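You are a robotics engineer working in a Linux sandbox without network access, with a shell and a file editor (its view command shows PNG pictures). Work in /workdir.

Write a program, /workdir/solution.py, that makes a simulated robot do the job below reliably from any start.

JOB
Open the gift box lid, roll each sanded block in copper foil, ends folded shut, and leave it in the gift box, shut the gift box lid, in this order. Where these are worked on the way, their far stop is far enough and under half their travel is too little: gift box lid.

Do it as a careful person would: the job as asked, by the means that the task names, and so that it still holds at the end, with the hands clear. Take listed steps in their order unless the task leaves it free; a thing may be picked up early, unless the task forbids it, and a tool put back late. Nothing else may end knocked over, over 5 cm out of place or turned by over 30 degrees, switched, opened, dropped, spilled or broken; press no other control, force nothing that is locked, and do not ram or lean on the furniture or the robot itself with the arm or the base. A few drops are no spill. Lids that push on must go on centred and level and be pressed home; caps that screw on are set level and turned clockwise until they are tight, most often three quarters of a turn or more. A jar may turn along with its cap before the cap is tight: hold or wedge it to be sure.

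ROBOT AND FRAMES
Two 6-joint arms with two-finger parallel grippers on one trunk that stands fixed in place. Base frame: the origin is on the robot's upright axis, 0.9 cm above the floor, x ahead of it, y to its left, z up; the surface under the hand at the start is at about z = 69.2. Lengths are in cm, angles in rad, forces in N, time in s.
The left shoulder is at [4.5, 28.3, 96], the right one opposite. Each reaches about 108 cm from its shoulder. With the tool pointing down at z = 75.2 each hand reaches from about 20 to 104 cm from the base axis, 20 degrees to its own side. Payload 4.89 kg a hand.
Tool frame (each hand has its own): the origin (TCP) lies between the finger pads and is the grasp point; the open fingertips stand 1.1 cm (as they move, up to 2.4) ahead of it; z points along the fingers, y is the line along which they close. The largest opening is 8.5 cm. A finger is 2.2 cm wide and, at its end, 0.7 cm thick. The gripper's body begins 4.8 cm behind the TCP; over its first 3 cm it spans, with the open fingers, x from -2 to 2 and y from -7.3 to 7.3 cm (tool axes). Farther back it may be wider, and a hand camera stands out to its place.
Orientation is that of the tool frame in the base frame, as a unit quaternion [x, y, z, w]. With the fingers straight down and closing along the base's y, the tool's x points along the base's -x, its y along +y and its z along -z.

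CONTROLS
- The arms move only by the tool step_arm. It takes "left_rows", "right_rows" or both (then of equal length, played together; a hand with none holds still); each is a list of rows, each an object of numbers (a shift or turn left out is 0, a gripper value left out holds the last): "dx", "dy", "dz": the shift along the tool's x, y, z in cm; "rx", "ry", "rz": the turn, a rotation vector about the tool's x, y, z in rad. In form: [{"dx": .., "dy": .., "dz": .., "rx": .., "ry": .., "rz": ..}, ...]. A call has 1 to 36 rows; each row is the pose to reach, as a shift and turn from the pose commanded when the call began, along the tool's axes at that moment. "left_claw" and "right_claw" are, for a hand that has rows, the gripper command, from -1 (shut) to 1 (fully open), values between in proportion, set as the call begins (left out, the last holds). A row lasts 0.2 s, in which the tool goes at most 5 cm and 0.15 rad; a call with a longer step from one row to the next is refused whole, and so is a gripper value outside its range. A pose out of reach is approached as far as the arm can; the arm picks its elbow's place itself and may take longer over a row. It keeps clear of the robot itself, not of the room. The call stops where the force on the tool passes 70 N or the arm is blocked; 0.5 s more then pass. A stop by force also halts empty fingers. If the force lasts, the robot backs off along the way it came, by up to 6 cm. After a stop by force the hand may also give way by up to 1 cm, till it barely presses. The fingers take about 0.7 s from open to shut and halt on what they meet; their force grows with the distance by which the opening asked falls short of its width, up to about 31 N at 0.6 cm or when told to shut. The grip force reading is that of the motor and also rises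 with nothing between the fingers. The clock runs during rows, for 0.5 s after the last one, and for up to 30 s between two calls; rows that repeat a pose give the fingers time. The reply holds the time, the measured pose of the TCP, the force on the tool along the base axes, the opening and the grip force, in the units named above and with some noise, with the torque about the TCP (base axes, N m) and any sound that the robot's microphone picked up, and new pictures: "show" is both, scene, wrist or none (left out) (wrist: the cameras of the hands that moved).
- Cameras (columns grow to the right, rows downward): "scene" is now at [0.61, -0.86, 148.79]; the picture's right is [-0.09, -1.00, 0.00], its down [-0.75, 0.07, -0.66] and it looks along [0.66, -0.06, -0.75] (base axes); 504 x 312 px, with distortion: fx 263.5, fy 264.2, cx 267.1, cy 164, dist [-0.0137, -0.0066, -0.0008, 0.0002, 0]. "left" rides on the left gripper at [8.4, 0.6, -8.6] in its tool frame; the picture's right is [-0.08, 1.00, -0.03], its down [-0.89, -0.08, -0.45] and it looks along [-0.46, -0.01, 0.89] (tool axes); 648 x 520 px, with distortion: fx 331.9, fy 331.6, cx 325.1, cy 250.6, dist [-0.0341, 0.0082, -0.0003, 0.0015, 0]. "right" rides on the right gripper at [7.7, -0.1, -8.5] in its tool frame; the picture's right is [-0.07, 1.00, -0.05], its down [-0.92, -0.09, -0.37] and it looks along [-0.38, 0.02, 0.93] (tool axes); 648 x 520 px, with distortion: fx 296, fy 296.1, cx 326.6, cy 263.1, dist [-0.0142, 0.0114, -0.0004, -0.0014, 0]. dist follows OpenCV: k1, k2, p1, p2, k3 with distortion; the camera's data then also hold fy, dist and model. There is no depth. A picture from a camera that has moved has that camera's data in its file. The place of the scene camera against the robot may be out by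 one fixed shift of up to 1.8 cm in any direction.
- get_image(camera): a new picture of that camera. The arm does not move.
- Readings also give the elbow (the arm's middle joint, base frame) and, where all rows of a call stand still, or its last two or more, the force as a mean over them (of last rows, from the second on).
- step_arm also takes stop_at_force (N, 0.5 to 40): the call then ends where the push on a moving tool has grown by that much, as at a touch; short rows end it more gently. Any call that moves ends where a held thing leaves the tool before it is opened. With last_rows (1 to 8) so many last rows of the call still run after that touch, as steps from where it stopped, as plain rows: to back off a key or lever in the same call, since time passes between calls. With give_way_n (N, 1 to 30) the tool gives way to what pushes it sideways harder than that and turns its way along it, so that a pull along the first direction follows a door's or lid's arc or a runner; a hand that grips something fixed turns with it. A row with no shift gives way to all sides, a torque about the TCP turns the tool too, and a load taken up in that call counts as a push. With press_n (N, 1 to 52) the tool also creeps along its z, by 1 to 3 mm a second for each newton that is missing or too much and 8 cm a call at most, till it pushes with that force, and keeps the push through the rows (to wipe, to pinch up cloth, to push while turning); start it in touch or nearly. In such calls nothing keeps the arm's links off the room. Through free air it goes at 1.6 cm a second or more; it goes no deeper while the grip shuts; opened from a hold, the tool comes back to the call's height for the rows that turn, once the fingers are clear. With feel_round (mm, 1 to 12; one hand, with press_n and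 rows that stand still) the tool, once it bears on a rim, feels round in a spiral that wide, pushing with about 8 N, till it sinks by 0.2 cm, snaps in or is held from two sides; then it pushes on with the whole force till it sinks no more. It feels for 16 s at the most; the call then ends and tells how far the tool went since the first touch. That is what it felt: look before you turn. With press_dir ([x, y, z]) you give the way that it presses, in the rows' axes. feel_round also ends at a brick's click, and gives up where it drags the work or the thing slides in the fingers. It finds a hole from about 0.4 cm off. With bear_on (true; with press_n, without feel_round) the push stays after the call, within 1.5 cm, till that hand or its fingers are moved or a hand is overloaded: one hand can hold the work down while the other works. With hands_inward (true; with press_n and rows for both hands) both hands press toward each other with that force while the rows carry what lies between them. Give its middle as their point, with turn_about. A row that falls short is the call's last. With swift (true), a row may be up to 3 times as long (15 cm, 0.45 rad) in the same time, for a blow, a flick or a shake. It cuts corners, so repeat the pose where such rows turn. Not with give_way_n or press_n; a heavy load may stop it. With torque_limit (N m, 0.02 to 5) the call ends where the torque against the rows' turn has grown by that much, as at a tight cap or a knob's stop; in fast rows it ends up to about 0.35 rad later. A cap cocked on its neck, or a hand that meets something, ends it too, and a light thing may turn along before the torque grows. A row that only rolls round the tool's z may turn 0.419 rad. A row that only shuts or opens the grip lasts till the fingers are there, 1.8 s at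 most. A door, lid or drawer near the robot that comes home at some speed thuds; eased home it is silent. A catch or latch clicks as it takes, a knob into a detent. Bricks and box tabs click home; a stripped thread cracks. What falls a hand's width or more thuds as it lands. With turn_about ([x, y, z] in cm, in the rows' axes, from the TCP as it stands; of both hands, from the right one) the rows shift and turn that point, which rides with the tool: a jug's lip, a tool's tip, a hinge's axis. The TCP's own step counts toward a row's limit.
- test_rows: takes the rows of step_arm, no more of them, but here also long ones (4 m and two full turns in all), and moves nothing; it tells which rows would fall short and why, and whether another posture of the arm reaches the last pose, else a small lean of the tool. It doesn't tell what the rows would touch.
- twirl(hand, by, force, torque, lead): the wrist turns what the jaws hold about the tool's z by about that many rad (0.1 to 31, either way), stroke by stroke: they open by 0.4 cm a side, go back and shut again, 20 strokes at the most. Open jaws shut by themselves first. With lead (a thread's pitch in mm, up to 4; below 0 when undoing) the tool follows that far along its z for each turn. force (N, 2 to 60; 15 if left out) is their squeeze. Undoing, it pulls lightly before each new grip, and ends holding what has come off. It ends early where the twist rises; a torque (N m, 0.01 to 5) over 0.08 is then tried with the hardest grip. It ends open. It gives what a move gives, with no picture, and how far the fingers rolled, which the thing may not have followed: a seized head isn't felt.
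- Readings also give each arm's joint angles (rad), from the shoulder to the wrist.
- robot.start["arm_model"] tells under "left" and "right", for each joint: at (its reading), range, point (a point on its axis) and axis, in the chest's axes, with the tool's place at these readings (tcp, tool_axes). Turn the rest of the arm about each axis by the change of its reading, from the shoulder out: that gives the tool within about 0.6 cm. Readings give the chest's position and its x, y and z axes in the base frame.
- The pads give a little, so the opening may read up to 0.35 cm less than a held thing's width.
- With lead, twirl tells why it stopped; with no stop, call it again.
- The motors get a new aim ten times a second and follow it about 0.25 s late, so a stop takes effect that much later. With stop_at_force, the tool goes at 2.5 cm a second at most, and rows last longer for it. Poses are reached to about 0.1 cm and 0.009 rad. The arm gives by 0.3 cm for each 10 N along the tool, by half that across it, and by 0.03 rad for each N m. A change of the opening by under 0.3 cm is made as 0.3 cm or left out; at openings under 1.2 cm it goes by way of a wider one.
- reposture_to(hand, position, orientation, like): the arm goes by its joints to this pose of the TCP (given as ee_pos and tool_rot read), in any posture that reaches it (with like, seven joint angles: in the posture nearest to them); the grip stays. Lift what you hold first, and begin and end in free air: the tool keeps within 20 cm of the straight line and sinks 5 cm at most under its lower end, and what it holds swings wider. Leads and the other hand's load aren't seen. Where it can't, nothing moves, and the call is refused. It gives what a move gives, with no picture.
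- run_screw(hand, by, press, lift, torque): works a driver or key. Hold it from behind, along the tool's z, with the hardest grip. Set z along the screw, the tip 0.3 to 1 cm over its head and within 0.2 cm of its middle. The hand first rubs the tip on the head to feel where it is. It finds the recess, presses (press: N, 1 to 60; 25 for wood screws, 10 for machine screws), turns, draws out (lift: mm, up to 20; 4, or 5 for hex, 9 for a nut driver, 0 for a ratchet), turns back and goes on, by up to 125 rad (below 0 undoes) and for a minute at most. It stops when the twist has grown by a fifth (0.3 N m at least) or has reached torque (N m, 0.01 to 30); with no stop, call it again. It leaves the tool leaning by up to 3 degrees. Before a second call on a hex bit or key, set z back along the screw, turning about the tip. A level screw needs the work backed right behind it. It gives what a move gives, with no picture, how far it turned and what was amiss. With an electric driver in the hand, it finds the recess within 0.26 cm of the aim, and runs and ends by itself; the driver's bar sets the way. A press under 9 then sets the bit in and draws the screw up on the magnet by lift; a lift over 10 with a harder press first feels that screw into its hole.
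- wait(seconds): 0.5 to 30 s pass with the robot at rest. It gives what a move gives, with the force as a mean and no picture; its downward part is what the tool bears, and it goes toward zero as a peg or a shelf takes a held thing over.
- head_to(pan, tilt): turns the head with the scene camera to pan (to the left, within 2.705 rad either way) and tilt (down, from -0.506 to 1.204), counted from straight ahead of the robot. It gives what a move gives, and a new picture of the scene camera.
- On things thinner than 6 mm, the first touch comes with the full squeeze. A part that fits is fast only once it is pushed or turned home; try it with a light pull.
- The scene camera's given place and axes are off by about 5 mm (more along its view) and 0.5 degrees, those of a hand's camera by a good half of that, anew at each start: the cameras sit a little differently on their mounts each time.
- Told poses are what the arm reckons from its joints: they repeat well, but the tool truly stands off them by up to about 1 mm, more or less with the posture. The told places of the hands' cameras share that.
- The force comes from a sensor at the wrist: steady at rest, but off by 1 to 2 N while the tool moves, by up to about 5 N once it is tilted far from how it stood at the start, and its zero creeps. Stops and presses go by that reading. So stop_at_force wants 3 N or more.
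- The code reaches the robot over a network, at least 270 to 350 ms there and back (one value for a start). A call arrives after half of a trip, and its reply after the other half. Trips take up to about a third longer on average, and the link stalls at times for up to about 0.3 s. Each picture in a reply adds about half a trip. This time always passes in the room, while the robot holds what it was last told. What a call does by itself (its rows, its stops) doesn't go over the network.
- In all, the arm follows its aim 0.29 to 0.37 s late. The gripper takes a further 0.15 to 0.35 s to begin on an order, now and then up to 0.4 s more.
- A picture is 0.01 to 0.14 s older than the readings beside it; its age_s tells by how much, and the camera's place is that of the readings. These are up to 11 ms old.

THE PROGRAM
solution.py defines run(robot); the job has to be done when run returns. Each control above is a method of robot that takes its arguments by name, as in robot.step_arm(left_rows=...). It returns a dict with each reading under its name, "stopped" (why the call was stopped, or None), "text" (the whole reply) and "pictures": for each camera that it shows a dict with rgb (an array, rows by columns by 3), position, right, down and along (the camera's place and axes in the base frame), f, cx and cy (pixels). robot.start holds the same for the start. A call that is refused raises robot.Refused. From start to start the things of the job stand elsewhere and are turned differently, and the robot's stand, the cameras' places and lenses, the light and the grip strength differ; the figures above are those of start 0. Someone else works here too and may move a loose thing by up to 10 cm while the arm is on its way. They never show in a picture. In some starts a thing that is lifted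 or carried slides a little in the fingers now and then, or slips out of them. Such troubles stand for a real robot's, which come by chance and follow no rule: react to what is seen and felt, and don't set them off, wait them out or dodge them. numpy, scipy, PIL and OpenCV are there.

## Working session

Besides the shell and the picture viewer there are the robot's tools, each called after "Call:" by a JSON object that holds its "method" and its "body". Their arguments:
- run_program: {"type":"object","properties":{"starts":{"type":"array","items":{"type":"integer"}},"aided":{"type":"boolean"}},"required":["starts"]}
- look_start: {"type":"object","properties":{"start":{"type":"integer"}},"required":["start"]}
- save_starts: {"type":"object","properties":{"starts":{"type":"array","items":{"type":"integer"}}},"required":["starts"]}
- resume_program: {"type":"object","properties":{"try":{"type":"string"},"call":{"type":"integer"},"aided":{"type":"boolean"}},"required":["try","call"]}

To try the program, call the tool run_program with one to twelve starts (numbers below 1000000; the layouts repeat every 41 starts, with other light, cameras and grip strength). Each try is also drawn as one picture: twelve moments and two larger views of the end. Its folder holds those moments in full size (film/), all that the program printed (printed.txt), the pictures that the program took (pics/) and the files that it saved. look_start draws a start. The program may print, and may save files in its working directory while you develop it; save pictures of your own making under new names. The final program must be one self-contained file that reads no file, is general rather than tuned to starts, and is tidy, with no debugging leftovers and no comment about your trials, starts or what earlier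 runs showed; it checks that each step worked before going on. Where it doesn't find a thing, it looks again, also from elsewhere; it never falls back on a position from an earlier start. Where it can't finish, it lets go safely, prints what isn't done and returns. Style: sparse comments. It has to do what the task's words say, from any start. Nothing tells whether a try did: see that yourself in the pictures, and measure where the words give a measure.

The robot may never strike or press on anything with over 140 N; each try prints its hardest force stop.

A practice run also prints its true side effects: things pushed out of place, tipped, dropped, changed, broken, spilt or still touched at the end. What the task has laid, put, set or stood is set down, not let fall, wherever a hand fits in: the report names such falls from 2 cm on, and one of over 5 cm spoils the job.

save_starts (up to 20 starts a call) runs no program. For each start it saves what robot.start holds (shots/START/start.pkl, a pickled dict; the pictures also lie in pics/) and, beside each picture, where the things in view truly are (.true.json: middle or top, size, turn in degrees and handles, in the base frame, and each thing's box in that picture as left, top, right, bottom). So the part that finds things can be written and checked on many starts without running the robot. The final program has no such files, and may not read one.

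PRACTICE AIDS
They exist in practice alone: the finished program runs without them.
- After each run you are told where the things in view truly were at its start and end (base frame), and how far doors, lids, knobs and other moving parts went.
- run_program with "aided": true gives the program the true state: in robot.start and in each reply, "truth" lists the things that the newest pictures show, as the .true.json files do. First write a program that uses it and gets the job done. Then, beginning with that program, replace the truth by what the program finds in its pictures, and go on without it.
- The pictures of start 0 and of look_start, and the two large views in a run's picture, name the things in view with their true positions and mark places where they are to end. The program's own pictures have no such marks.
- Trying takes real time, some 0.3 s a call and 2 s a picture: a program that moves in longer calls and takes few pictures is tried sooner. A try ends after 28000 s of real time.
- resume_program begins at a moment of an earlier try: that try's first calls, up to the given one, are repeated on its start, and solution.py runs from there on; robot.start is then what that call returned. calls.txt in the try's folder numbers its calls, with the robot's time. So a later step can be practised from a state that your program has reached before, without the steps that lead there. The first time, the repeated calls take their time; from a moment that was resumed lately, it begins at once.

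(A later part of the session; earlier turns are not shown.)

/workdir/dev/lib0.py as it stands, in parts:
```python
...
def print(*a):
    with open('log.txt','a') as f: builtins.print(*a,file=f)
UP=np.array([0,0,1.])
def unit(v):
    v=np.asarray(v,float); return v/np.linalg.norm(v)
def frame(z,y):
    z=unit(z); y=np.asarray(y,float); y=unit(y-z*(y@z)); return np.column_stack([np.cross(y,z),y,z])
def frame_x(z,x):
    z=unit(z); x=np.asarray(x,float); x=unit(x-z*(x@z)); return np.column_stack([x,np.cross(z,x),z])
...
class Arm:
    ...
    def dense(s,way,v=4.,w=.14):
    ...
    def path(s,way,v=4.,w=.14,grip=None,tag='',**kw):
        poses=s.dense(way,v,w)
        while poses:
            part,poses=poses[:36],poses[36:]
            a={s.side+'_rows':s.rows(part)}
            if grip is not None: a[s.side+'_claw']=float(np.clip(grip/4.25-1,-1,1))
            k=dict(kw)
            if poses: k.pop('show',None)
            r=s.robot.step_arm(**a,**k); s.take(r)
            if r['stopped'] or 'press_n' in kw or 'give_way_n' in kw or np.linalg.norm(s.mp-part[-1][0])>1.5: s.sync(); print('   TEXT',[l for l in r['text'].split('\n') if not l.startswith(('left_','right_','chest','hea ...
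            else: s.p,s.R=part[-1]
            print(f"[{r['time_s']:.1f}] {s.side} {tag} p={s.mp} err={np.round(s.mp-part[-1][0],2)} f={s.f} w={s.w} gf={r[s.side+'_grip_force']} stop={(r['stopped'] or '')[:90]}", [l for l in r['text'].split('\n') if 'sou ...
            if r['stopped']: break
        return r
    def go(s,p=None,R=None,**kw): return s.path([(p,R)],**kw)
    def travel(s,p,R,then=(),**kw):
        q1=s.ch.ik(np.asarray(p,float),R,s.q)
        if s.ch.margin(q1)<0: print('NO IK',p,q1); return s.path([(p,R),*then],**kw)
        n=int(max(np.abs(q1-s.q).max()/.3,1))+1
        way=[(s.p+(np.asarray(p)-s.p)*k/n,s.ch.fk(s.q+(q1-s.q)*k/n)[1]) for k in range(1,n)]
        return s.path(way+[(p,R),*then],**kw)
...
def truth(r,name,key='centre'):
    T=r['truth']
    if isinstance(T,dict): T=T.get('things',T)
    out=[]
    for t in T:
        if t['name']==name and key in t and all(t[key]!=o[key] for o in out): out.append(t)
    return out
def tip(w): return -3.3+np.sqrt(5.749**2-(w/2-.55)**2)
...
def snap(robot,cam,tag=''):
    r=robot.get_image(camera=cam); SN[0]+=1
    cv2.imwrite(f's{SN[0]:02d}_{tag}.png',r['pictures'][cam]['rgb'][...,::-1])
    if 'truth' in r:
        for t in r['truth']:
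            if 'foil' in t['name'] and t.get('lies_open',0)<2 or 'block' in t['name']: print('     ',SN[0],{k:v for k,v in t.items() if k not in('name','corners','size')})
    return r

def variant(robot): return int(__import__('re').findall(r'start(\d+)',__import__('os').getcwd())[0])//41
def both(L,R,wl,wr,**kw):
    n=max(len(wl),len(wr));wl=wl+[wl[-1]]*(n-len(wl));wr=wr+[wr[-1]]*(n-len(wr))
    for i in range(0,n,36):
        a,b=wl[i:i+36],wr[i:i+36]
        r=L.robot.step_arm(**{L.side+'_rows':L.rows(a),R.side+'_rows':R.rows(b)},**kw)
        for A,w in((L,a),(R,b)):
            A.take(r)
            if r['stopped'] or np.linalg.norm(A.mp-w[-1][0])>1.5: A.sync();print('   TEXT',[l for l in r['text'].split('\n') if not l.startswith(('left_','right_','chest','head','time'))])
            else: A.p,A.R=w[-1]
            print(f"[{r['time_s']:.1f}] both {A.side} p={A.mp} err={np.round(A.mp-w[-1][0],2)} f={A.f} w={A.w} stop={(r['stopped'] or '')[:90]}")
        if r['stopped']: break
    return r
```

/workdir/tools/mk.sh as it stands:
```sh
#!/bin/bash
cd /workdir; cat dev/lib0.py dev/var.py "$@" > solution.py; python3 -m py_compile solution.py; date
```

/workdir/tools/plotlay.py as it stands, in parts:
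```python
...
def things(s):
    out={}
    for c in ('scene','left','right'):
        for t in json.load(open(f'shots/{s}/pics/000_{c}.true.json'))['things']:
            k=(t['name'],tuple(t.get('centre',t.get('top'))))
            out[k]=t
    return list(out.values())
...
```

View /tmp/m.png

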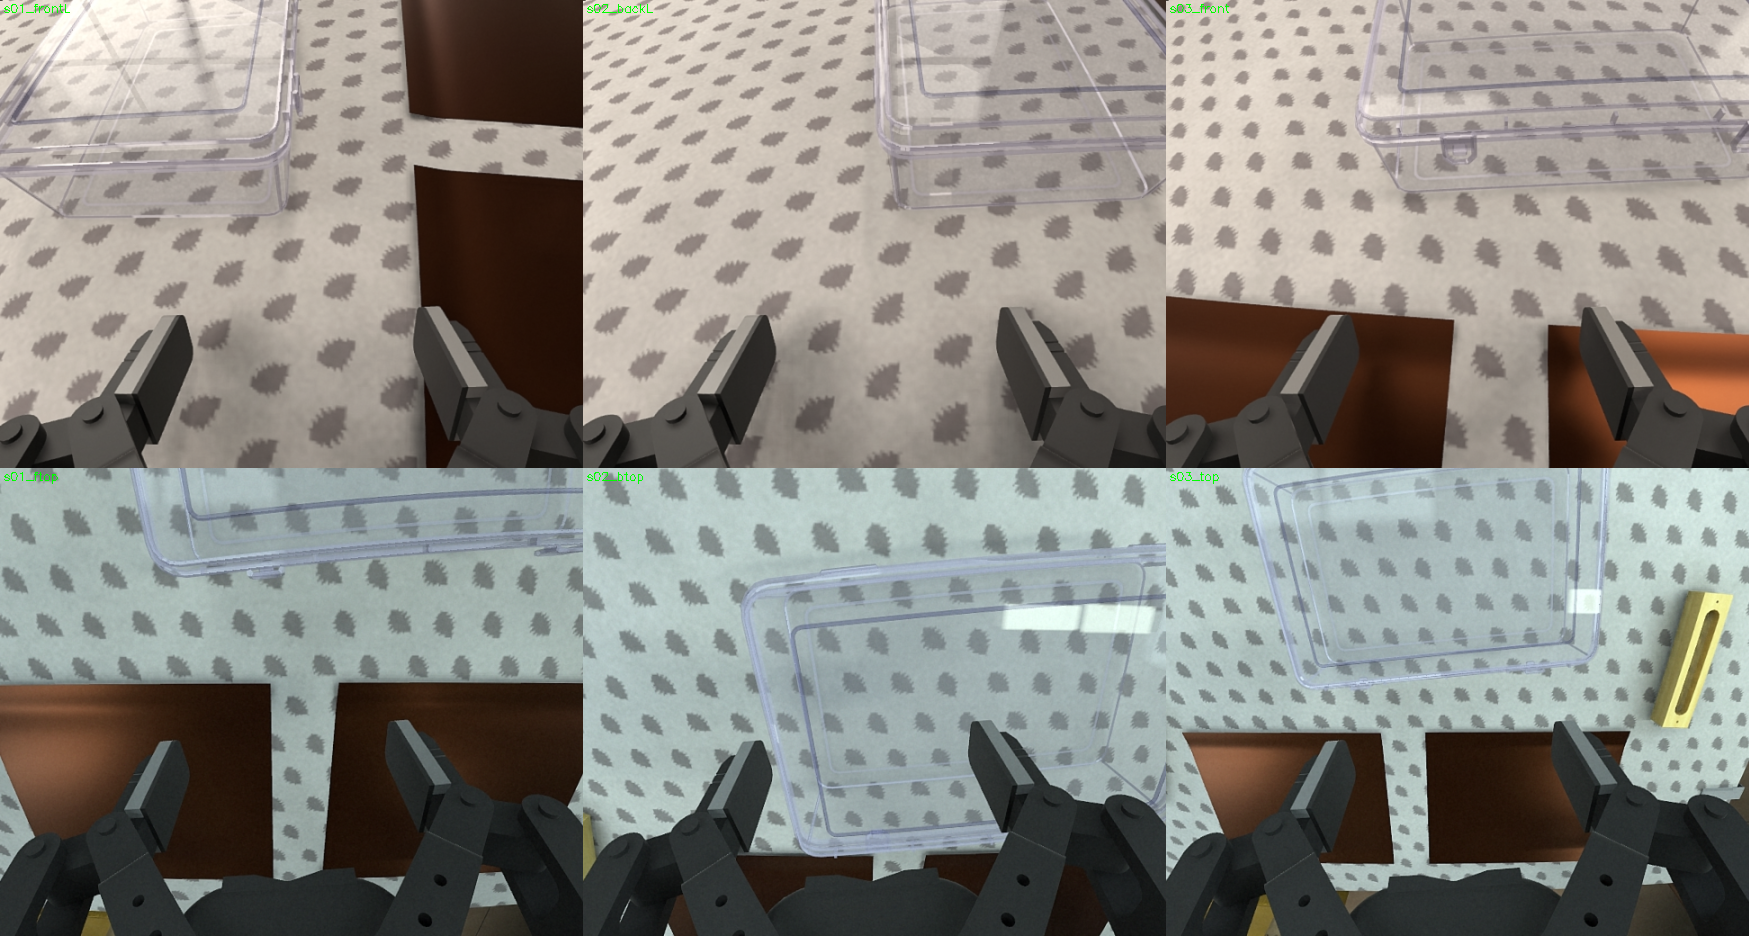

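```bash
cd /workdir && cat > /tmp/a.py <<'E'
import sys;sys.path.insert(0,'tools')
from plotlay import things
import numpy as np
o=[]
for s in range(41):
    T=things(s)
    lid=[t for t in T if t['name']=='gift box lid']
    bx=[t for t in T if t['name']=='gift box' and 'centre' in t]
    if not lid or not bx: continue
    lid=lid[0];bx=bx[0]
    pv=np.array(lid['pivot']);ax=np.array(lid['axis']);ax/=np.linalg.norm(ax);f=np.cross([0,0,1],ax);z0=bx['foot_top_z'][0]
    L=lambda p:[(np.array(p)-pv)@f,(np.array(p)-pv)@ax,p[2]-z0]
    o.append(L(lid['handles'][0])+L(lid['centre'])+L(bx['centre'])+bx['size']+[pv[2]-z0])
o=np.array(o);np.set_printoptions(precision=2,suppress=True,linewidth=200);print(o.mean(0));print(o.std(0))
E
python /tmp/a.py; cat runs/016_start61/log.txt | cut -c1-220
cat > dev/e11.py <<'E'
def run(robot):
    V=variant(robot)
    L=Arm(robot,'left');R=Arm(robot,'right')
    def state(r):
        lid=truth(r,'gift box lid')[0]
        pv=np.array(lid['pivot']);ax=unit(lid['axis']);f=np.cross(UP,ax)
        return pv,f,np.cross(f,UP),lid['now']
    pv,f,a,_=state(robot.start);z0=pv[2]-4.67
    if a[1]<0:a=-a
    P=lambda x,z,s=0:pv*[1,1,0]+f*x+a*s+UP*(z0+z)
    w=4.5
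    def fork(A,B):
        y=unit(A-B);Q=frame(np.cross(y,np.cross(-UP-f*.4,y)),y)
        return (A+B)/2-Q@[-1.1*np.sign(Q[:,0]@f),0,tip(w)],Q
    zero=[np.zeros(6)]
    def wr(): return np.r_[L.f,np.array(L.r['left_ft_torque'])*100]
    def rep():
        lid=truth(L.r,'gift box lid')[0];W=wr()-zero[0];Q=L.mR
        c=Q@[-1.1*np.sign(Q[:,0]@f),0,tip(w)];y=Q[:,1];h=w/2+.35
        t=W[3:]-np.cross(c,W[:3]);d=np.cross(t,y)/h/2
        FA=W[:3]/2+d;FB=W[:3]/2-d;M=np.array([f,a,UP]);o=P(0,0)
        print('LIFT',lid['now'],lid['handles'][0][2],lid['pivot'],lid['axis'],'A',np.round(M@(L.mp+c+y*h-o),2),np.round(M@FA,1),'B',np.round(M@(L.mp+c-y*h-o),2),np.round(M@FB,1),[l[:80] for l in L.r['text'].split('\n') if not l.startswith(('left','right','chest','head','time'))])
        return W[:3]@f
    sA,zA,xA,sB,zB,xB=[(8,5.1,13.5,3,3.6,13.3),(3,5.1,13.5,-2,3.6,13.3),(5.7,3.8,14,.6,3.4,13.3),(2.8,4.4,13.68,-2,2.6,13.2)][V]
    sb=(sA+sB)/2-.2
    R.travel(P(-3,14,sb),frame_x(-UP,f),[(P(-3,4,sb),None)],grip=0)
    R.go(P(-1.1,4,sb),v=.5)
    A=P(xA,zA,sA);B=P(xB,zB,sB)
    L.travel(*fork(A+f*2+UP*8,B+f*2+UP*8),[fork(A+f*2,B+f*2),fork(A+f*.4,B+f*.4)],grip=w,v=3);L.go();zero[0]=wr();rep()
    d=0;p0=R.p.copy()
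    for k in range(8):
        d+=.25
        both(L,R,L.dense([fork(A-f*d,B-f*d)],.15),R.dense([(p0+f*d,None)],.15))
        if rep()>45: break
    for k in range(1,8):
        L.path([fork(A-f*d+UP*.2*k,B-f*d-UP*.15*k)],v=.15,w=.03);rep()
    snap(robot,'left','a')
    A=A+UP*1.4
    L.path([fork(A-f*.2+UP*.3,B+f*.3)],v=.15,w=.05);rep()
    L.go(L.p+f*3,v=.5);rep()
    snap(robot,'left','b')
E
tools/mk.sh dev/e11.py
```

```text
[13.81 -0.    5.1   6.99 -0.01  5.37  7.11 -0.01  2.33 20.1  13.8   4.7   4.7 ]
[0.03 0.06 0.   0.03 0.04 0.05 0.04 0.03 0.05 0.   0.   0.   0.  ]
[4.4] right  p=[81.84  7.86 73.98] err=[-0.03 -0.03  0.05] f=[-0.1 -0.1  0.4] w=8.51 gf=0.0 stop= 
[6.3] right  p=[79.76  7.61 73.97] err=[-0.03 -0.01  0.04] f=[ 0.4  0.1 -0.1] w=8.51 gf=0.0 stop= 
[10.6] left  p=[63.34  4.74 75.81] err=[ 0.02 -0.01  0.04] f=[ 1.7  1.  -2.3] w=3.29 gf=0.0 stop= 
LIFT -0.0 75.0 74.6 0.0 [ 1.7  1.  -2.3] -0.02 []
[13.5] left  p=[64.28  4.73 75.82] err=[-0.93 -0.26  0.05] f=[-27.7  -3.1   2.6] w=3.37 gf=2.6 stop= 
LIFT -0.0 75.0 75.0 0.0 [-27.7  -3.1   2.6] -0.15 []
[15.1] left  p=[64.35  4.6  75.63] err=[-0.85 -0.27 -0.16] f=[-26.9  -2.   -1.2] w=3.37 gf=2.8 stop= 
LIFT 0.0 75.0 75.0 0.0 [-26.9  -2.   -1.2] -0.27 []
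[16.6] left  p=[64.33  4.55 75.57] err=[-0.86 -0.21 -0.22] f=[-26.6  -0.9  -3.3] w=3.33 gf=1.4 stop= 
LIFT 0.0 75.1 74.9 0.01 [-26.6  -0.9  -3.3] -0.3 []
[18.1] left  p=[64.33  4.46 75.58] err=[-0.85 -0.22 -0.21] f=[-28.1  -0.2  -3.6] w=3.37 gf=1.5 stop= 
LIFT 0.0 75.3 75.0 0.01 [-28.1  -0.2  -3.6] -0.32 []
[19.7] left  p=[64.3   4.41 75.56] err=[-0.85 -0.21 -0.23] f=[-28.6   0.6  -3.7] w=3.37 gf=1.7 stop= 
LIFT 0.0 75.5 75.0 0.01 [-28.6   0.6  -3.7] -0.26 []
[21.2] left  p=[64.26  4.36 75.58] err=[-0.87 -0.21 -0.22] f=[-27.5   0.8  -3.5] w=3.37 gf=1.9 stop= 
LIFT 0.0 75.7 75.0 0.01 [-27.5   0.8  -3.5] -0.2 []
[24.4] left  p=[63.84  4.78 77.22] err=[-0.74 -0.18 -0.  ] f=[-24.1   2.4   0.1] w=3.4 gf=2.3 stop= 
LIFT 0.0 77.0 74.7 0.0 [-24.1   2.4   0.1] 0.08 []
[26.5] left  p=[61.64  4.61 77.28] err=[0.04 0.04 0.06] f=[ 3.6  2.9 -2.7] w=3.29 gf=0.0 stop= 
LIFT -0.0 75.0 74.6 0.0 [ 3.6  2.9 -2.7] -0.1 []
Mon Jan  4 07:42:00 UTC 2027
```

Call:
{"method": "run_program", "body": {"starts": [20,61,102,143], "aided": true}}

```text
start 20: the program ran to its end; ended at 45 s after 21 calls; force stops 1, the hardest at 70 N; side effects: none; picture: runs/017_start20/film.png
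truly, at the start (base frame, cm): gift box lid middle [71.9, 6.6, 75.3], turned to -0.0 degrees (shut 0.0, open 175.0); gift box top [72.0, 6.6, 70.2], turned -83.0 degrees; copper foil sheet middle [49.5, 20.6, 70.0], its own corners [[40.7, 29.8, 70.2], [41.3, 10.8, 70.2], [58.2, 11.4, 70.2], [57.6, 30.4, 70.2]], 100% lying open; copper foil sheet middle [50.3, -2.4, 70.0], its own corners [[41.5, 6.9, 70.2], [42.1, -12.1, 70.2], [59.1, -11.6, 70.2], [58.4, 7.4, 70.2]], 100% lying open; sanded block middle [55.8, 35.5, 70.8], turned -14.0 degrees; sanded block middle [65.9, -14.5, 70.8], turned 0.0 degrees
truly, at the end (base frame, cm): gift box lid middle [72.2, 6.8, 75.3], turned to -0.0 degrees (shut 0.0, open 175.0); gift box top [72.2, 6.8, 70.2], turned -86.0 degrees; copper foil sheet middle [49.5, 20.6, 70.0], its own corners [[40.7, 29.8, 70.2], [41.3, 10.8, 70.2], [58.2, 11.4, 70.2], [57.6, 30.4, 70.2]], 100% lying open; copper foil sheet middle [50.3, -2.4, 70.0], its own corners [[41.5, 6.9, 70.2], [42.1, -12.1, 70.2], [59.1, -11.6, 70.2], [58.4, 7.4, 70.2]], 100% lying open; sanded block middle [55.8, 35.5, 70.8], turned -14.0 degrees; gift box middle [72.1, 6.8, 72.3], turned -86.0 degrees
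truly, parts that move: gift box lid turns from 0 (shut) to 175 (open) degrees: -0 at the start, -0 to -0 on the way, -0 at the end

start 61: the program ran to its end; ended at 42 s after 21 calls; force stops 1, the hardest at 72 N; side effects: none; picture: runs/017_start61/film.png
truly, at the start (base frame, cm): gift box lid middle [71.9, 6.6, 75.3], turned to -0.0 degrees (shut 0.0, open 175.0); gift box top [72.0, 6.6, 70.2], turned -83.0 degrees; copper foil sheet middle [49.5, 20.6, 70.0], its own corners [[40.7, 29.8, 70.2], [41.3, 10.8, 70.2], [58.2, 11.4, 70.2], [57.6, 30.4, 70.2]], 100% lying open; copper foil sheet middle [50.3, -2.4, 70.0], its own corners [[41.5, 6.9, 70.2], [42.1, -12.1, 70.2], [59.1, -11.6, 70.2], [58.4, 7.4, 70.2]], 100% lying open; sanded block middle [55.8, 35.5, 70.8], turned -14.0 degrees; sanded block middle [65.9, -14.5, 70.8], turned 0.0 degrees; gift box middle [71.8, 6.6, 72.3], turned -83.0 degrees
truly, at the end (base frame, cm): gift box lid middle [73.1, 6.5, 75.3], turned to -0.0 degrees (shut 0.0, open 175.0); gift box top [73.2, 6.6, 70.2], turned -85.0 degrees; copper foil sheet middle [49.5, 20.6, 70.0], its own corners [[40.7, 29.8, 70.2], [41.3, 10.8, 70.2], [58.2, 11.4, 70.2], [57.6, 30.4, 70.2]], 100% lying open; copper foil sheet middle [50.3, -2.4, 70.0], its own corners [[41.5, 6.9, 70.2], [42.1, -12.1, 70.2], [59.1, -11.6, 70.2], [58.4, 7.4, 70.2]], 100% lying open; sanded block middle [55.8, 35.5, 70.8], turned -14.0 degrees; sanded block middle [65.9, -14.5, 70.8], turned 0.0 degrees; gift box middle [73.0, 6.5, 72.3], turned -85.0 degrees
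truly, parts that move: gift box lid turns from 0 (shut) to 175 (open) degrees: -0 at the start, -0 to -0 on the way, -0 at the end

start 102: the program ran to its end; ended at 42 s after 21 calls; force stops 0; side effects: none; picture: runs/017_start102/film.png
truly, at the start (base frame, cm): gift box lid middle [71.9, 6.6, 75.3], turned to -0.0 degrees (shut 0.0, open 175.0); gift box top [72.0, 6.6, 70.2], turned -83.0 degrees; copper foil sheet middle [49.5, 20.6, 70.0], its own corners [[40.7, 29.8, 70.2], [41.3, 10.8, 70.2], [58.2, 11.4, 70.2], [57.6, 30.4, 70.2]], 100% lying open; copper foil sheet middle [50.3, -2.4, 70.0], its own corners [[41.5, 6.9, 70.2], [42.1, -12.1, 70.2], [59.1, -11.6, 70.2], [58.4, 7.4, 70.2]], 100% lying open; sanded block middle [55.8, 35.5, 70.8], turned -14.0 degrees; sanded block middle [65.9, -14.5, 70.8], turned 0.0 degrees
truly, at the end (base frame, cm): gift box lid middle [72.3, 6.8, 75.3], turned to -0.0 degrees (shut 0.0, open 175.0); gift box top [72.4, 6.8, 70.2], turned -82.0 degrees; copper foil sheet middle [49.5, 20.6, 70.0], its own corners [[40.7, 29.8, 70.2], [41.3, 10.8, 70.2], [58.2, 11.4, 70.2], [57.6, 30.4, 70.2]], 100% lying open; copper foil sheet middle [50.3, -2.4, 70.0], its own corners [[41.5, 6.9, 70.2], [42.1, -12.1, 70.2], [59.1, -11.6, 70.2], [58.4, 7.4, 70.2]], 100% lying open; sanded block middle [55.8, 35.5, 70.8], turned -14.0 degrees; gift box middle [72.2, 6.8, 72.3], turned -82.0 degrees
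truly, parts that move: gift box lid turns from 0 (shut) to 175 (open) degrees: -0 at the start, -0 to -0 on the way, -0 at the end

start 143: the program ran to its end; ended at 47 s after 22 calls; force stops 1, the hardest at 73 N; side effects: none; picture: runs/017_start143/film.png
truly, at the start (base frame, cm): gift box lid middle [71.9, 6.6, 75.3], turned to -0.0 degrees (shut 0.0, open 175.0); gift box top [72.0, 6.6, 70.2], turned -83.0 degrees; copper foil sheet middle [49.5, 20.6, 70.0], its own corners [[40.7, 29.8, 70.2], [41.3, 10.8, 70.2], [58.2, 11.4, 70.2], [57.6, 30.4, 70.2]], 100% lying open; copper foil sheet middle [50.3, -2.4, 70.0], its own corners [[41.5, 6.9, 70.2], [42.1, -12.1, 70.2], [59.1, -11.6, 70.2], [58.4, 7.4, 70.2]], 100% lying open; sanded block middle [55.8, 35.5, 70.8], turned -14.0 degrees; sanded block middle [65.9, -14.5, 70.8], turned 0.0 degrees; gift box middle [71.8, 6.6, 72.3], turned -83.0 degrees
truly, at the end (base frame, cm): gift box lid middle [72.1, 6.9, 75.3], turned to -0.0 degrees (shut 0.0, open 175.0); gift box top [72.2, 6.9, 70.2], turned -84.0 degrees; copper foil sheet middle [49.5, 20.6, 70.0], its own corners [[40.7, 29.8, 70.2], [41.3, 10.8, 70.2], [58.2, 11.4, 70.2], [57.6, 30.4, 70.2]], 100% lying open; copper foil sheet middle [50.3, -2.4, 70.0], its own corners [[41.5, 6.9, 70.2], [42.1, -12.1, 70.2], [59.1, -11.6, 70.2], [58.4, 7.4, 70.2]], 100% lying open; sanded block middle [55.8, 35.5, 70.8], turned -14.0 degrees; gift box middle [72.0, 6.9, 72.3], turned -84.0 degrees
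truly, parts that move: gift box lid turns from 0 (shut) to 175 (open) degrees: -0 at the start, -0 to -0 on the way, -0 at the end
```

```bash
cd /workdir && for s in 20 61 102 143; do echo == $s; grep LIFT runs/017_start$s/log.txt | cut -c6-190; done
```

```text
== 20
-0.0 75.0 [78.9, 7.5, 74.6] [-0.13, 0.99, 0.0] A [13.86  7.95  5.13] [0. 0. 0.] B [13.68  2.97  3.63] [0. 0. 0.] []
-0.0 75.0 [79.0, 7.5, 74.8] [-0.12, 0.99, 0.0] A [13.57  7.95  5.12] [ 5.   0.2 -0.2] B [13.39  2.98  3.62] [ 5.8 -0.4  1.8] []
-0.0 75.0 [79.0, 7.4, 74.9] [-0.12, 0.99, 0.0] A [13.54  7.89  5.11] [9.1 0.8 0.5] B [13.37  2.92  3.6 ] [9.  0.3 2.2] []
-0.0 75.0 [78.9, 7.3, 75.0] [-0.1, 0.99, 0.0] A [13.58  7.75  5.06] [11.9 -0.3  0.4] B [13.43  2.78  3.56] [14.4 -1.4  3.5] []
-0.0 75.0 [78.8, 7.3, 75.1] [-0.1, 0.99, 0.0] A [13.59  7.82  4.95] [17.  -1.2  2.6] B [13.43  2.85  3.43] [16.7 -0.5  0.4] []
-0.0 75.0 [78.8, 7.2, 75.3] [-0.1, 1.0, 0.0] A [13.58  7.81  4.95] [20.1 -0.7  1.7] B [13.44  2.84  3.42] [19.7 -0.4  0.8] []
-0.0 75.0 [78.7, 7.1, 75.4] [-0.09, 1.0, 0.0] A [13.63  7.81  4.93] [24.  -0.2  2.4] B [13.48  2.84  3.39] [23.6  0.   1.5] []
-0.0 74.9 [79.2, 7.0, 75.9] [-0.05, 1.0, 0.0] A [12.81  7.92  4.73] [-0.2  0.2  0.6] B [12.71  3.04  2.93] [2.7 0.3 0.1] ['stops so far: 1, the hardest at 70 N', 'stopped in row 11 (lef
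0.0 75.1 [79.6, 6.8, 76.1] [-0.06, 1.0, 0.01] A [12.45  7.78  5.1 ] [ 3.8  1.6 -4.3] B [12.29  3.03  3.  ] [12.2 -1.3  1.6] ['stops so far: 1, the hardest at 70 N']
0.0 75.1 [79.6, 6.8, 76.1] [-0.05, 1.0, 0.02] A [12.41  7.73  5.33] [ 4.6  2.6 -4.3] B [12.24  3.09  2.97] [12.1 -1.3  2.7] ['stops so far: 1, the hardest at 70 N']
0.0 75.1 [79.6, 6.8, 76.1] [-0.05, 1.0, 0.02] A [12.41  7.64  5.46] [ 6.4  1.3 -3.1] B [12.23  3.14  2.86] [ 9.2 -0.8  0.4] ['stops so far: 1, the hardest at 70 N']
0.0 75.2 [79.6, 6.8, 76.0] [-0.05, 1.0, 0.03] A [12.45  7.61  5.65] [ 7.   2.3 -3. ] B [12.26  3.24  2.83] [ 8.9 -0.8  1.6] ['stops so far: 1, the hardest at 70 N']
0.0 75.3 [79.7, 6.8, 75.9] [-0.05, 1.0, 0.03] A [12.45  7.53  5.77] [ 9.2  3.9 -4.4] B [12.26  3.3   2.76] [ 7.  -1.4  3.1] ['stops so far: 1, the hardest at 70 N']
0.0 75.3 [79.7, 6.8, 75.9] [-0.05, 1.0, 0.04] A [12.47  7.51  5.93] [ 9.6  2.8 -3.5] B [12.26  3.42  2.72] [ 6.1 -1.1  1.7] ['stops so far: 1, the hardest at 70 N']
-0.0 75.0 [79.1, 7.3, 74.6] [-0.07, 1.0, 0.0] A [13.23  7.66  6.6 ] [-1.4  0.1 -0.3] B [13.46  3.3   3.79] [ 0.9 -0.1  0.2] ['stops so far: 1, the hardest at 70 N']
-0.0 75.0 [79.1, 7.3, 74.6] [-0.07, 1.0, 0.0] A [16.23  7.64  6.56] [-1.  -0.1  0. ] B [16.47  3.28  3.75] [ 0.5  0.1 -0.2] ['stops so far: 1, the hardest at 70 N']
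== 61
-0.0 75.0 [78.9, 7.5, 74.6] [-0.13, 0.99, 0.0] A [13.84  3.01  5.09] [0. 0. 0.] B [13.65 -1.97  3.6 ] [0. 0. 0.] []
-0.0 75.0 [79.0, 7.4, 74.7] [-0.13, 0.99, 0.0] A [13.64  2.94  5.08] [6.5 0.4 1. ] B [13.46 -2.04  3.58] [6.4 0.2 1.6] []
-0.0 75.0 [79.0, 7.4, 74.9] [-0.12, 0.99, 0.0] A [13.6   2.94  5.07] [10.7  0.6  0.2] B [13.43 -2.03  3.57] [10.  -0.5  3.6] []
-0.0 75.0 [79.0, 7.3, 75.0] [-0.12, 0.99, 0.0] A [13.63  2.94  5.06] [15.6  0.4  0.4] B [13.46 -2.03  3.55] [12.1 -0.   2.3] []
-0.0 75.0 [79.0, 7.3, 75.2] [-0.11, 0.99, 0.0] A [13.62  2.85  5.07] [17.4  0.9  0.2] B [13.45 -2.12  3.56] [19.1 -0.4  4.1] []
-0.0 75.0 [79.0, 7.2, 75.3] [-0.11, 0.99, 0.0] A [13.66  2.84  5.07] [20.6  3.2 -2.3] B [13.47 -2.13  3.55] [21.9 -0.   8.1] []
-0.0 75.0 [79.0, 7.2, 75.5] [-0.11, 0.99, 0.0] A [13.65  2.83  5.06] [25.1  1.7 -0.3] B [13.47 -2.14  3.53] [25.  -0.5  6.9] []
-0.0 74.9 [79.8, 7.0, 75.9] [-0.07, 1.0, 0.0] A [12.83  2.87  4.8 ] [1.6 0.1 0.9] B [12.69 -1.99  2.95] [2.1 0.4 0. ] ['stops so far: 1, the hardest at 72 N', 'stopped in row 11 (right 
0.0 75.3 [80.1, 6.9, 76.0] [-0.08, 1.0, 0.03] A [12.44  2.81  5.22] [ 4.3  1.1 -2.7] B [12.29 -1.96  3.16] [10.6 -0.9  1.5] ['stops so far: 1, the hardest at 72 N']
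0.0 75.3 [80.2, 6.9, 76.0] [-0.08, 1.0, 0.04] A [12.38  2.74  5.44] [ 6.8  1.3 -2.5] B [12.24 -1.91  3.11] [ 9.  -0.9  1.7] ['stops so far: 1, the hardest at 72 N']
0.0 75.3 [80.2, 6.8, 76.0] [-0.06, 1.0, 0.03] A [12.38  2.64  5.57] [ 7.3  1.8 -2. ] B [12.23 -1.85  2.96] [ 8.8 -0.5  1.8] ['stops so far: 1, the hardest at 72 N']
0.0 75.3 [80.2, 6.8, 76.0] [-0.06, 1.0, 0.03] A [12.36  2.61  5.72] [ 7.   3.5 -3.2] B [12.2  -1.77  2.92] [ 9.9 -0.9  3.6] ['stops so far: 1, the hardest at 72 N']
-0.0 74.9 [80.1, 6.9, 76.1] [-0.08, 1.0, 0.0] A [12.33  2.48  5.72] [0.7 0.  0.1] B [12.25 -1.75  2.69] [ 0.7  0.8 -1. ] ['stops so far: 1, the hardest at 72 N', 'stopped in row 2 (left
-0.0 75.1 [80.3, 6.9, 76.2] [-0.07, 1.0, 0.0] A [12.19  2.5   6.1 ] [ 1.  -1.3  0.3] B [12.06 -1.58  2.89] [ 5.8  1.1 -2.9] ['stops so far: 1, the hardest at 72 N']
-0.0 75.0 [80.0, 7.1, 74.6] [-0.08, 1.0, 0.0] A [13.31  2.72  6.68] [ 0.6 -0.2  0.6] B [13.56 -1.65  3.88] [-1.3  0.8 -1.1] ['stops so far: 1, the hardest at 72 N']
-0.0 75.0 [80.0, 7.1, 74.6] [-0.08, 1.0, 0.0] A [16.28  2.72  6.62] [ 0.1 -0.1  0.5] B [16.52 -1.65  3.81] [-1.5  0.8 -1.1] ['stops so far: 1, the hardest at 72 N']
== 102
-0.0 75.0 [78.9, 7.5, 74.6] [-0.13, 0.99, 0.0] A [14.33  5.68  3.8 ] [0. 0. 0.] B [13.63  0.54  3.41] [0. 0. 0.] []
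-0.0 75.0 [79.0, 7.5, 74.8] [-0.13, 0.99, 0.0] A [14.04  5.61  3.81] [ 2.   0.2 -0.2] B [13.38  0.46  3.42] [11.  -1.1  1.7] []
-0.0 75.0 [79.0, 7.4, 75.0] [-0.13, 0.99, 0.0] A [14.03  5.57  3.8 ] [ 3.8  0.2 -0.8] B [13.37  0.42  3.4 ] [14.9 -1.5  3.3] []
-0.0 75.0 [78.9, 7.4, 75.2] [-0.13, 0.99, 0.0] A [14.03  5.51  3.66] [ 9.2 -1.8  4.9] B [13.36  0.37  3.25] [16.5 -2.1 -3.1] []
-0.0 75.0 [78.9, 7.4, 75.3] [-0.13, 0.99, 0.0] A [14.1   5.48  3.75] [13.2 -0.2  0.7] B [13.43  0.34  3.34] [20.5 -1.5  4.9] []
-0.0 75.0 [78.8, 7.4, 75.5] [-0.13, 0.99, 0.0] A [14.11  5.46  3.74] [17.5 -1.3  3.6] B [13.45  0.32  3.32] [23.7 -2.   2.6] []
-0.0 75.0 [78.8, 7.3, 75.6] [-0.12, 0.99, 0.0] A [14.13  5.44  3.72] [20.5 -0.9  2.6] B [13.47  0.3   3.29] [26.8 -1.9  5. ] []
-0.0 74.9 [79.2, 7.5, 76.1] [-0.09, 1.0, 0.0] A [13.17  5.22  3.31] [ 0.7 -0.4  1.4] B [12.77  0.09  2.58] [ 2.7 -0.3 -0.2] ['stopped in row 11 (left hand): the held thing left the tool
0.0 75.0 [79.7, 7.5, 76.3] [-0.1, 0.99, 0.0] A [12.94  5.57  3.87] [ 0.7 -0.6 -0.8] B [12.29  0.53  2.77] [16.4 -2.3 -2.3] []
0.0 74.9 [79.7, 7.5, 76.3] [-0.1, 0.99, 0.0] A [12.92  5.58  4.15] [ 0.2  0.2 -1.6] B [12.26  0.63  2.71] [17.1 -2.6  0.6] []
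0.0 74.9 [79.7, 7.5, 76.3] [-0.11, 0.99, 0.0] A [12.91  5.46  4.36] [ 0.3 -0.4 -1. ] B [12.26  0.59  2.65] [15.9 -3.2  1.1] []
0.0 74.9 [79.7, 7.5, 76.3] [-0.1, 1.0, 0.0] A [12.88  5.46  4.57] [ 0.   0.1 -1.2] B [12.27  0.7   2.57] [15.6 -3.   1.3] []
-0.0 74.9 [79.7, 7.5, 76.3] [-0.1, 1.0, 0.0] A [12.91  5.38  4.85] [-0.4  1.  -1.2] B [12.29  0.75  2.57] [16.6 -3.3  2.9] []
-0.0 74.9 [79.6, 7.5, 76.3] [-0.09, 1.0, 0.0] A [12.83  5.24  4.97] [ 0.9 -0.8  0.1] B [12.25  0.73  2.44] [15.1 -2.7  0.2] []
-0.0 75.0 [79.2, 7.8, 74.6] [-0.14, 0.99, 0.0] A [13.74  5.63  5.41] [-0.5  0.   0.2] B [13.47  0.83  3.43] [0.7 0.  0. ] []
-0.0 75.0 [79.2, 7.8, 74.6] [-0.14, 0.99, 0.0] A [16.72  5.62  5.34] [-0.1 -0.7  1.4] B [16.45  0.82  3.35] [-0.   0.2 -0.8] []
== 143
-0.0 75.0 [78.9, 7.5, 74.6] [-0.13, 0.99, 0.0] A [14.14  2.79  4.42] [0. 0. 0.] B [13.66 -2.06  2.61] [0. 0. 0.] []
-0.0 75.0 [78.9, 7.5, 74.8] [-0.14, 0.99, 0.0] A [13.74  2.7   4.43] [ 0.4 -0.1  0.3] B [13.31 -2.15  2.61] [ 8.5 -1.1  1. ] []
-0.0 75.0 [78.9, 7.5, 75.0] [-0.14, 0.99, 0.0] A [13.67  2.62  4.41] [ 0.7 -0.  -0.3] B [13.28 -2.23  2.6 ] [15.6 -1.8  1.2] []
-0.0 75.0 [78.8, 7.5, 75.2] [-0.14, 0.99, 0.0] A [13.65  2.57  4.34] [ 0.9 -0.2 -0.1] B [13.28 -2.29  2.52] [20.1 -2.2  1.3] []
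-0.0 75.0 [78.8, 7.5, 75.4] [-0.13, 0.99, 0.0] A [13.6   2.57  4.29] [ 1.7 -0.7 -0. ] B [13.27 -2.29  2.45] [25.7 -2.9  1.3] []
-0.0 75.0 [78.8, 7.5, 75.5] [-0.13, 0.99, 0.0] A [13.58  2.44  4.13] [ 3.  -0.2 -1.1] B [13.26 -2.41  2.3 ] [30.2 -3.   1.6] []
0.0 75.0 [78.7, 7.5, 75.6] [-0.14, 0.99, 0.0] A [13.64  2.36  4.16] [ 1.8 -1.   2.1] B [13.36 -2.5   2.33] [-0.4  0.5 -1.6] ['stopped in row 1 (left hand): the held thing left the tool;
-0.0 75.0 [78.7, 7.4, 75.8] [-0.14, 0.99, 0.0] A [13.6   2.29  4.08] [13.3 -3.1  0.3] B [13.28 -2.57  2.27] [36.1 -5.3  2.1] []
-0.0 74.9 [79.2, 7.4, 76.2] [-0.11, 0.99, 0.0] A [13.11  2.45  4.17] [-0.1  0.9 -0.4] B [12.84 -2.36  2.2 ] [ 2.7 -0.3  2. ] ['stops so far: 1, the hardest at 73 N', 'stopped in row 11 
0.0 75.0 [79.7, 7.4, 76.5] [-0.1, 0.99, 0.01] A [12.55  2.48  4.49] [ 2.8  2.1 -5. ] B [12.1  -2.12  2.11] [18.2 -4.3  4.4] ['stops so far: 1, the hardest at 73 N']
0.0 75.1 [79.8, 7.3, 76.5] [-0.1, 0.99, 0.01] A [12.47  2.52  4.56] [ 8.5  2.3 -5.7] B [12.03 -1.96  1.95] [11.7 -3.4  3.5] ['stops so far: 1, the hardest at 73 N']
0.0 75.1 [79.8, 7.3, 76.6] [-0.1, 0.99, 0.02] A [12.47  2.52  4.67] [ 9.5  3.1 -6. ] B [12.   -1.8   1.81] [10.6 -3.3  3.6] ['stops so far: 1, the hardest at 73 N']
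0.0 75.2 [79.8, 7.3, 76.6] [-0.1, 0.99, 0.03] A [12.46  2.44  4.82] [13.   2.9 -4.8] B [11.99 -1.74  1.77] [ 7.4 -1.7  2.3] ['stops so far: 1, the hardest at 73 N']
0.0 75.3 [79.9, 7.2, 76.6] [-0.1, 0.99, 0.04] A [12.45  2.4   4.95] [14.7  3.5 -5.4] B [12.   -1.64  1.7 ] [ 6.5 -2.1  2.6] ['stops so far: 1, the hardest at 73 N']
0.0 75.4 [79.8, 7.3, 76.5] [-0.11, 0.99, 0.05] A [12.49  2.37  5.07] [15.1  2.  -4.1] B [12.02 -1.53  1.66] [ 4.2 -0.8  0.6] ['stops so far: 1, the hardest at 73 N']
-0.0 75.0 [79.1, 7.6, 74.6] [-0.1, 1.0, 0.0] A [13.39  2.54  5.88] [ 0.4 -0.9  1. ] B [13.31 -1.64  2.8 ] [-1.3  1.3 -2. ] ['stops so far: 1, the hardest at 73 N']
-0.0 75.0 [79.1, 7.6, 74.6] [-0.1, 1.0, 0.0] A [16.39  2.47  5.85] [ 0.4 -0.9  1.2] B [16.31 -1.71  2.76] [-1.7  0.8 -1.1] ['stops so far: 1, the hardest at 73 N']
```

```bash
cd /workdir && grep -v LIFT runs/017_start61/log.txt | cut -c1-200 | head -32
```

```text
[4.4] right  p=[81.85  8.23 73.99] err=[0.01 0.04 0.06] f=[-0.1  0.1  0.5] w=0.0 gf=19.0 stop= 
[6.1] right  p=[79.93  7.89 73.95] err=[-0.02 -0.05  0.02] f=[0.2 0.1 0.1] w=0.0 gf=19.1 stop= 
[10.3] left  p=[63.46  5.47 75.79] err=[ 0.06  0.04 -0.02] f=[ 2.1  1.1 -2. ] w=4.51 gf=0.0 stop= 
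[11.4] left  p=[63.44  5.46 75.8 ] err=[ 0.04  0.03 -0.01] f=[ 2.1  1.1 -2.2] w=4.51 gf=0.1 stop= 
[13.4] both left p=[63.66  5.42 75.8 ] err=[-0.38 -0.1  -0.01] f=[-10.7   0.1   0.4] w=4.55 stop=
[13.4] both right p=[80.03  7.81 74.03] err=[ 0.33 -0.1   0.1 ] f=[10.6  0.8 -0.7] w=0.0 stop=
[14.7] both left p=[63.7   5.43 75.8 ] err=[-0.59 -0.12 -0.01] f=[-18.4  -1.5   1.6] w=4.59 stop=
[14.7] both right p=[80.04  7.73 74.2 ] err=[ 0.58 -0.15  0.27] f=[20.5  2.6  0.8] w=0.0 stop=
[16.1] both left p=[63.69  5.42 75.8 ] err=[-0.85 -0.16 -0.01] f=[-25.5  -2.1   0.5] w=4.59 stop=
[16.1] both right p=[79.98  7.71 74.35] err=[ 0.77 -0.13  0.42] f=[26.1  3.5  1.7] w=0.0 stop=
[18.0] both left p=[63.71  5.33 75.81] err=[-1.07 -0.28  0.  ] f=[-34.1  -3.1   2.1] w=4.33 stop=
[18.0] both right p=[79.95  7.62 74.52] err=[ 0.99 -0.19  0.59] f=[34.   4.1  1.7] w=0.0 stop=
[19.3] both left p=[63.69  5.31 75.81] err=[-1.34 -0.34  0.  ] f=[-40.5  -1.3   3.6] w=4.33 stop=
[19.3] both right p=[79.95  7.59 74.64] err=[ 1.24 -0.19  0.71] f=[41.1  6.1  2.8] w=0.0 stop=
   TEXT ["left joints allow a turn about the tool's z of: [3.665, -2.443]", "right joints allow a turn about the tool's z of: [2.618, -3.316]"]
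[20.7] both left p=[63.71  5.3  75.81] err=[-1.57 -0.38  0.  ] f=[-47.7  -4.3   4.4] w=4.33 stop=
   TEXT ["left joints allow a turn about the tool's z of: [3.665, -2.443]", "right joints allow a turn about the tool's z of: [2.618, -3.316]"]
[20.7] both right p=[79.93  7.5  74.77] err=[ 1.47 -0.25  0.84] f=[45.9  6.7  2.7] w=0.0 stop=
   TEXT ["left joints allow a turn about the tool's z of: [3.665, -2.443]", 'stops so far: 1, the hardest at 72 N', 'stopped in row 11 (right hand): the force on the tool passed its limit at 72 N (the
[24.2] left  p=[64.48  5.41 75.33] err=[-0.8  -0.18 -0.46] f=[-1.6  1.2 -1.3] w=4.14 gf=0.1 stop=stopped in row 11 (right hand): the force on the tool passed its limit at 72 N (the readin 
[26.5] left  p=[64.84  5.39 75.57] err=[-0.44 -0.12 -0.19] f=[-12.7  -0.6  -3.4] w=4.55 gf=0.3 stop= 
[27.9] left  p=[64.89  5.31 75.6 ] err=[-0.39 -0.12 -0.13] f=[-13.7  -0.6  -3. ] w=4.55 gf=0.6 stop= 
[29.9] left  p=[64.89  5.22 75.52] err=[-0.38 -0.15 -0.18] f=[-14.1   0.3  -2.4] w=4.14 gf=2.9 stop= 
[31.2] left  p=[64.9   5.19 75.52] err=[-0.36 -0.12 -0.14] f=[-15.    1.5  -1.8] w=4.11 gf=1.1 stop= 
   TEXT ["left joints allow a turn about the tool's z of: [3.665, -2.269]", 'stops so far: 1, the hardest at 72 N', 'stopped in row 2 (left hand): the held thing left the tool; the commanded pose is n
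[33.1] left  p=[64.89  5.1  75.36] err=[-0.36 -0.17 -0.26] f=[ 0.6  1.7 -3.1] w=4.55 gf=0.4 stop=stopped in row 2 (left hand): the held thing left the tool; the commanded pose is now the  
[34.8] left  p=[65.02  5.17 75.57] err=[-0.21 -0.06 -0.02] f=[-4.6  0.  -4.8] w=4.55 gf=1.9 stop= 
      1 {'centre': [49.5, 20.6, 70.0], 'top_z': 70.2, 'own_corners': [[40.7, 29.8, 70.2], [41.3, 10.8, 70.2], [58.2, 11.4, 70.2], [57.6, 30.4, 70.2]], 'lies_open': 1.0}
      1 {'centre': [50.3, -2.4, 70.0], 'top_z': 70.2, 'own_corners': [[41.5, 6.9, 70.2], [42.1, -12.1, 70.2], [59.1, -11.6, 70.2], [58.4, 7.4, 70.2]], 'lies_open': 1.0}
      1 {'centre': [55.8, 35.5, 70.8], 'yaw': -14.0, 'tilt': 0, 'foot_top_z': [69.9, 71.7]}
      1 {'centre': [65.9, -14.5, 70.8], 'yaw': 0.0, 'tilt': 0, 'foot_top_z': [69.9, 71.7]}
[38.7] left  p=[63.64  5.33 76.48] err=[0.   0.04 0.07] f=[ 2.7  1.8 -2.7] w=4.51 gf=0.0 stop= 
```

View /workdir/runs/017_start61/film.png

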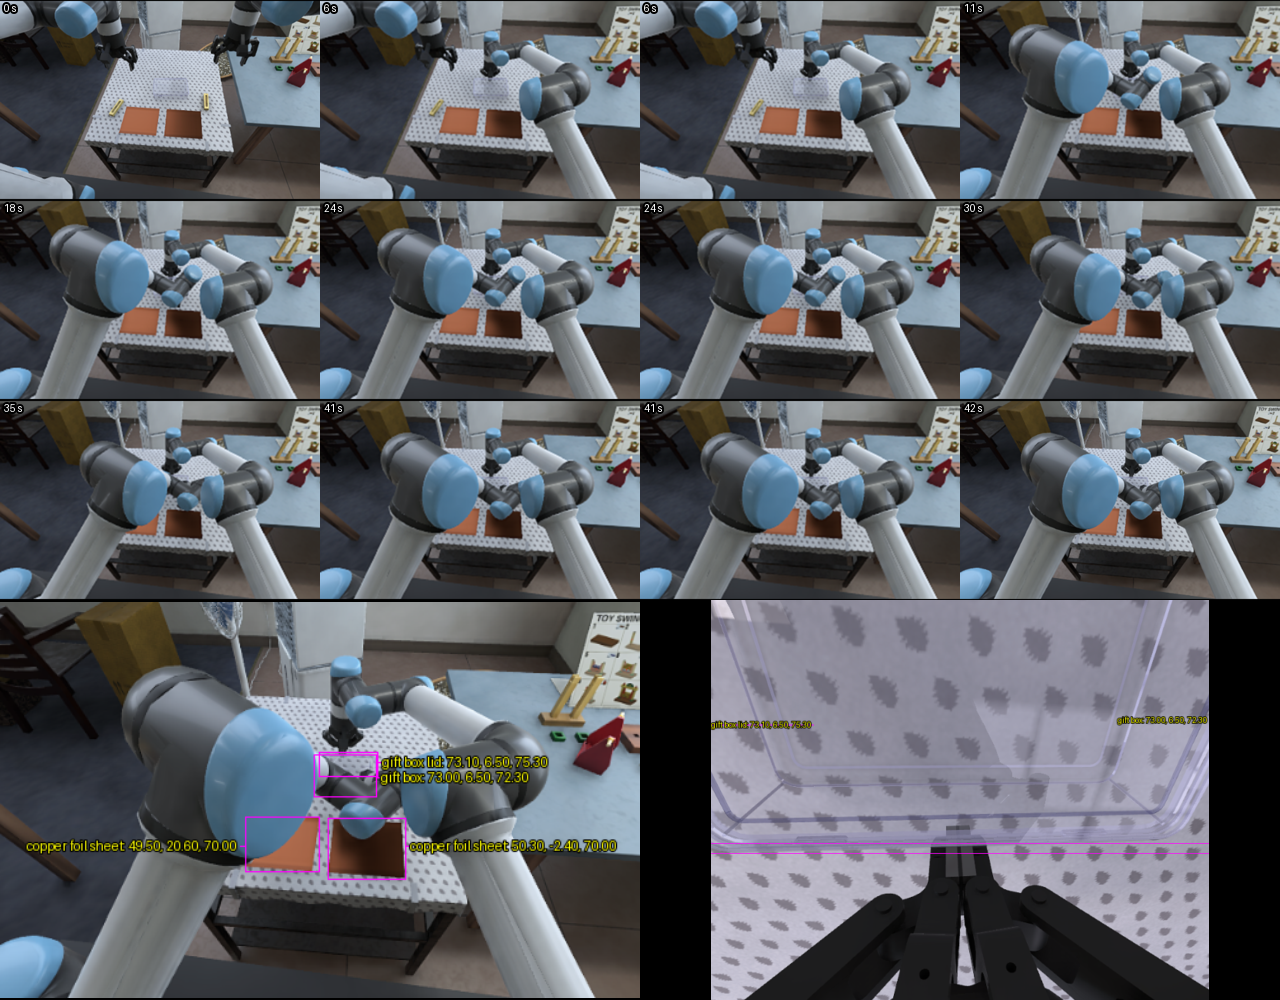

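```bash
cd /workdir && python - <<'E'
s=open('dev/lib0.py').read()
s=s.replace("or np.linalg.norm(s.mp-part[-1][0])>1.5:","or 'out of reach' in r['text']:").replace("or np.linalg.norm(A.mp-w[-1][0])>1.5:","or 'out of reach' in r['text']:")
s=s.replace("            if r['stopped']: break\n        return r","            if r['stopped'] or 'out of reach' in r['text']: break\n        return r")
s=s.replace("('left_','right_','chest','head','time')","('left','right','chest','head','time')")
open('dev/lib0.py','w').write(s)
s=open('dev/e11.py').read()
i=s.index("    sA,zA")
s=s[:i]+'''    sA,zA,xA,sB,zB,xB=[(8,5.1,13.5,-1,4.,13.35),(5.7,4.2,14,-3.4,3.8,13.3),(8,4.4,13.68,-1,3.2,13.25)][V]
    sb=sA*.42+sB*.58
    R.travel(P(-3,14,sb),frame_x(-UP,f),[(P(-3,4,sb),None)],grip=0)
    R.go(P(-.8,4,sb),v=.5)
    A=P(xA,zA,sA);B=P(xB,zB,sB)
    L.travel(*fork(A+f*2+UP*8,B+f*2+UP*8),[fork(A+f*2,B+f*2),fork(A+f*.4,B+f*.4)],grip=w,v=3);L.go();zero[0]=wr();rep()
    d=0;p0=R.p.copy()
    for k in range(8):
        d+=.3
        both(L,R,L.dense([fork(A-f*d,B-f*d)],.15),R.dense([(p0+f*d-UP*d*.7,None)],.15))
        if rep()>45: break
    for k in range(1,10):
        L.path([fork(A-f*d+UP*.2*k,B-f*d-UP*.2*k)],v=.15,w=.03);rep()
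    snap(robot,'left','a')
    A=A+UP*1.8
    L.path([fork(A-f*.2+UP*.3,B+f*.3)],v=.15,w=.05);rep()
    L.go(L.p+f*3,v=.5);rep()
    snap(robot,'left','b')
'''
s=s.replace('w=4.5','w=8.5')
open('dev/e11.py','w').write(s)
E
tools/mk.sh dev/e11.py
```

```text
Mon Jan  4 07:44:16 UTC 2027
```

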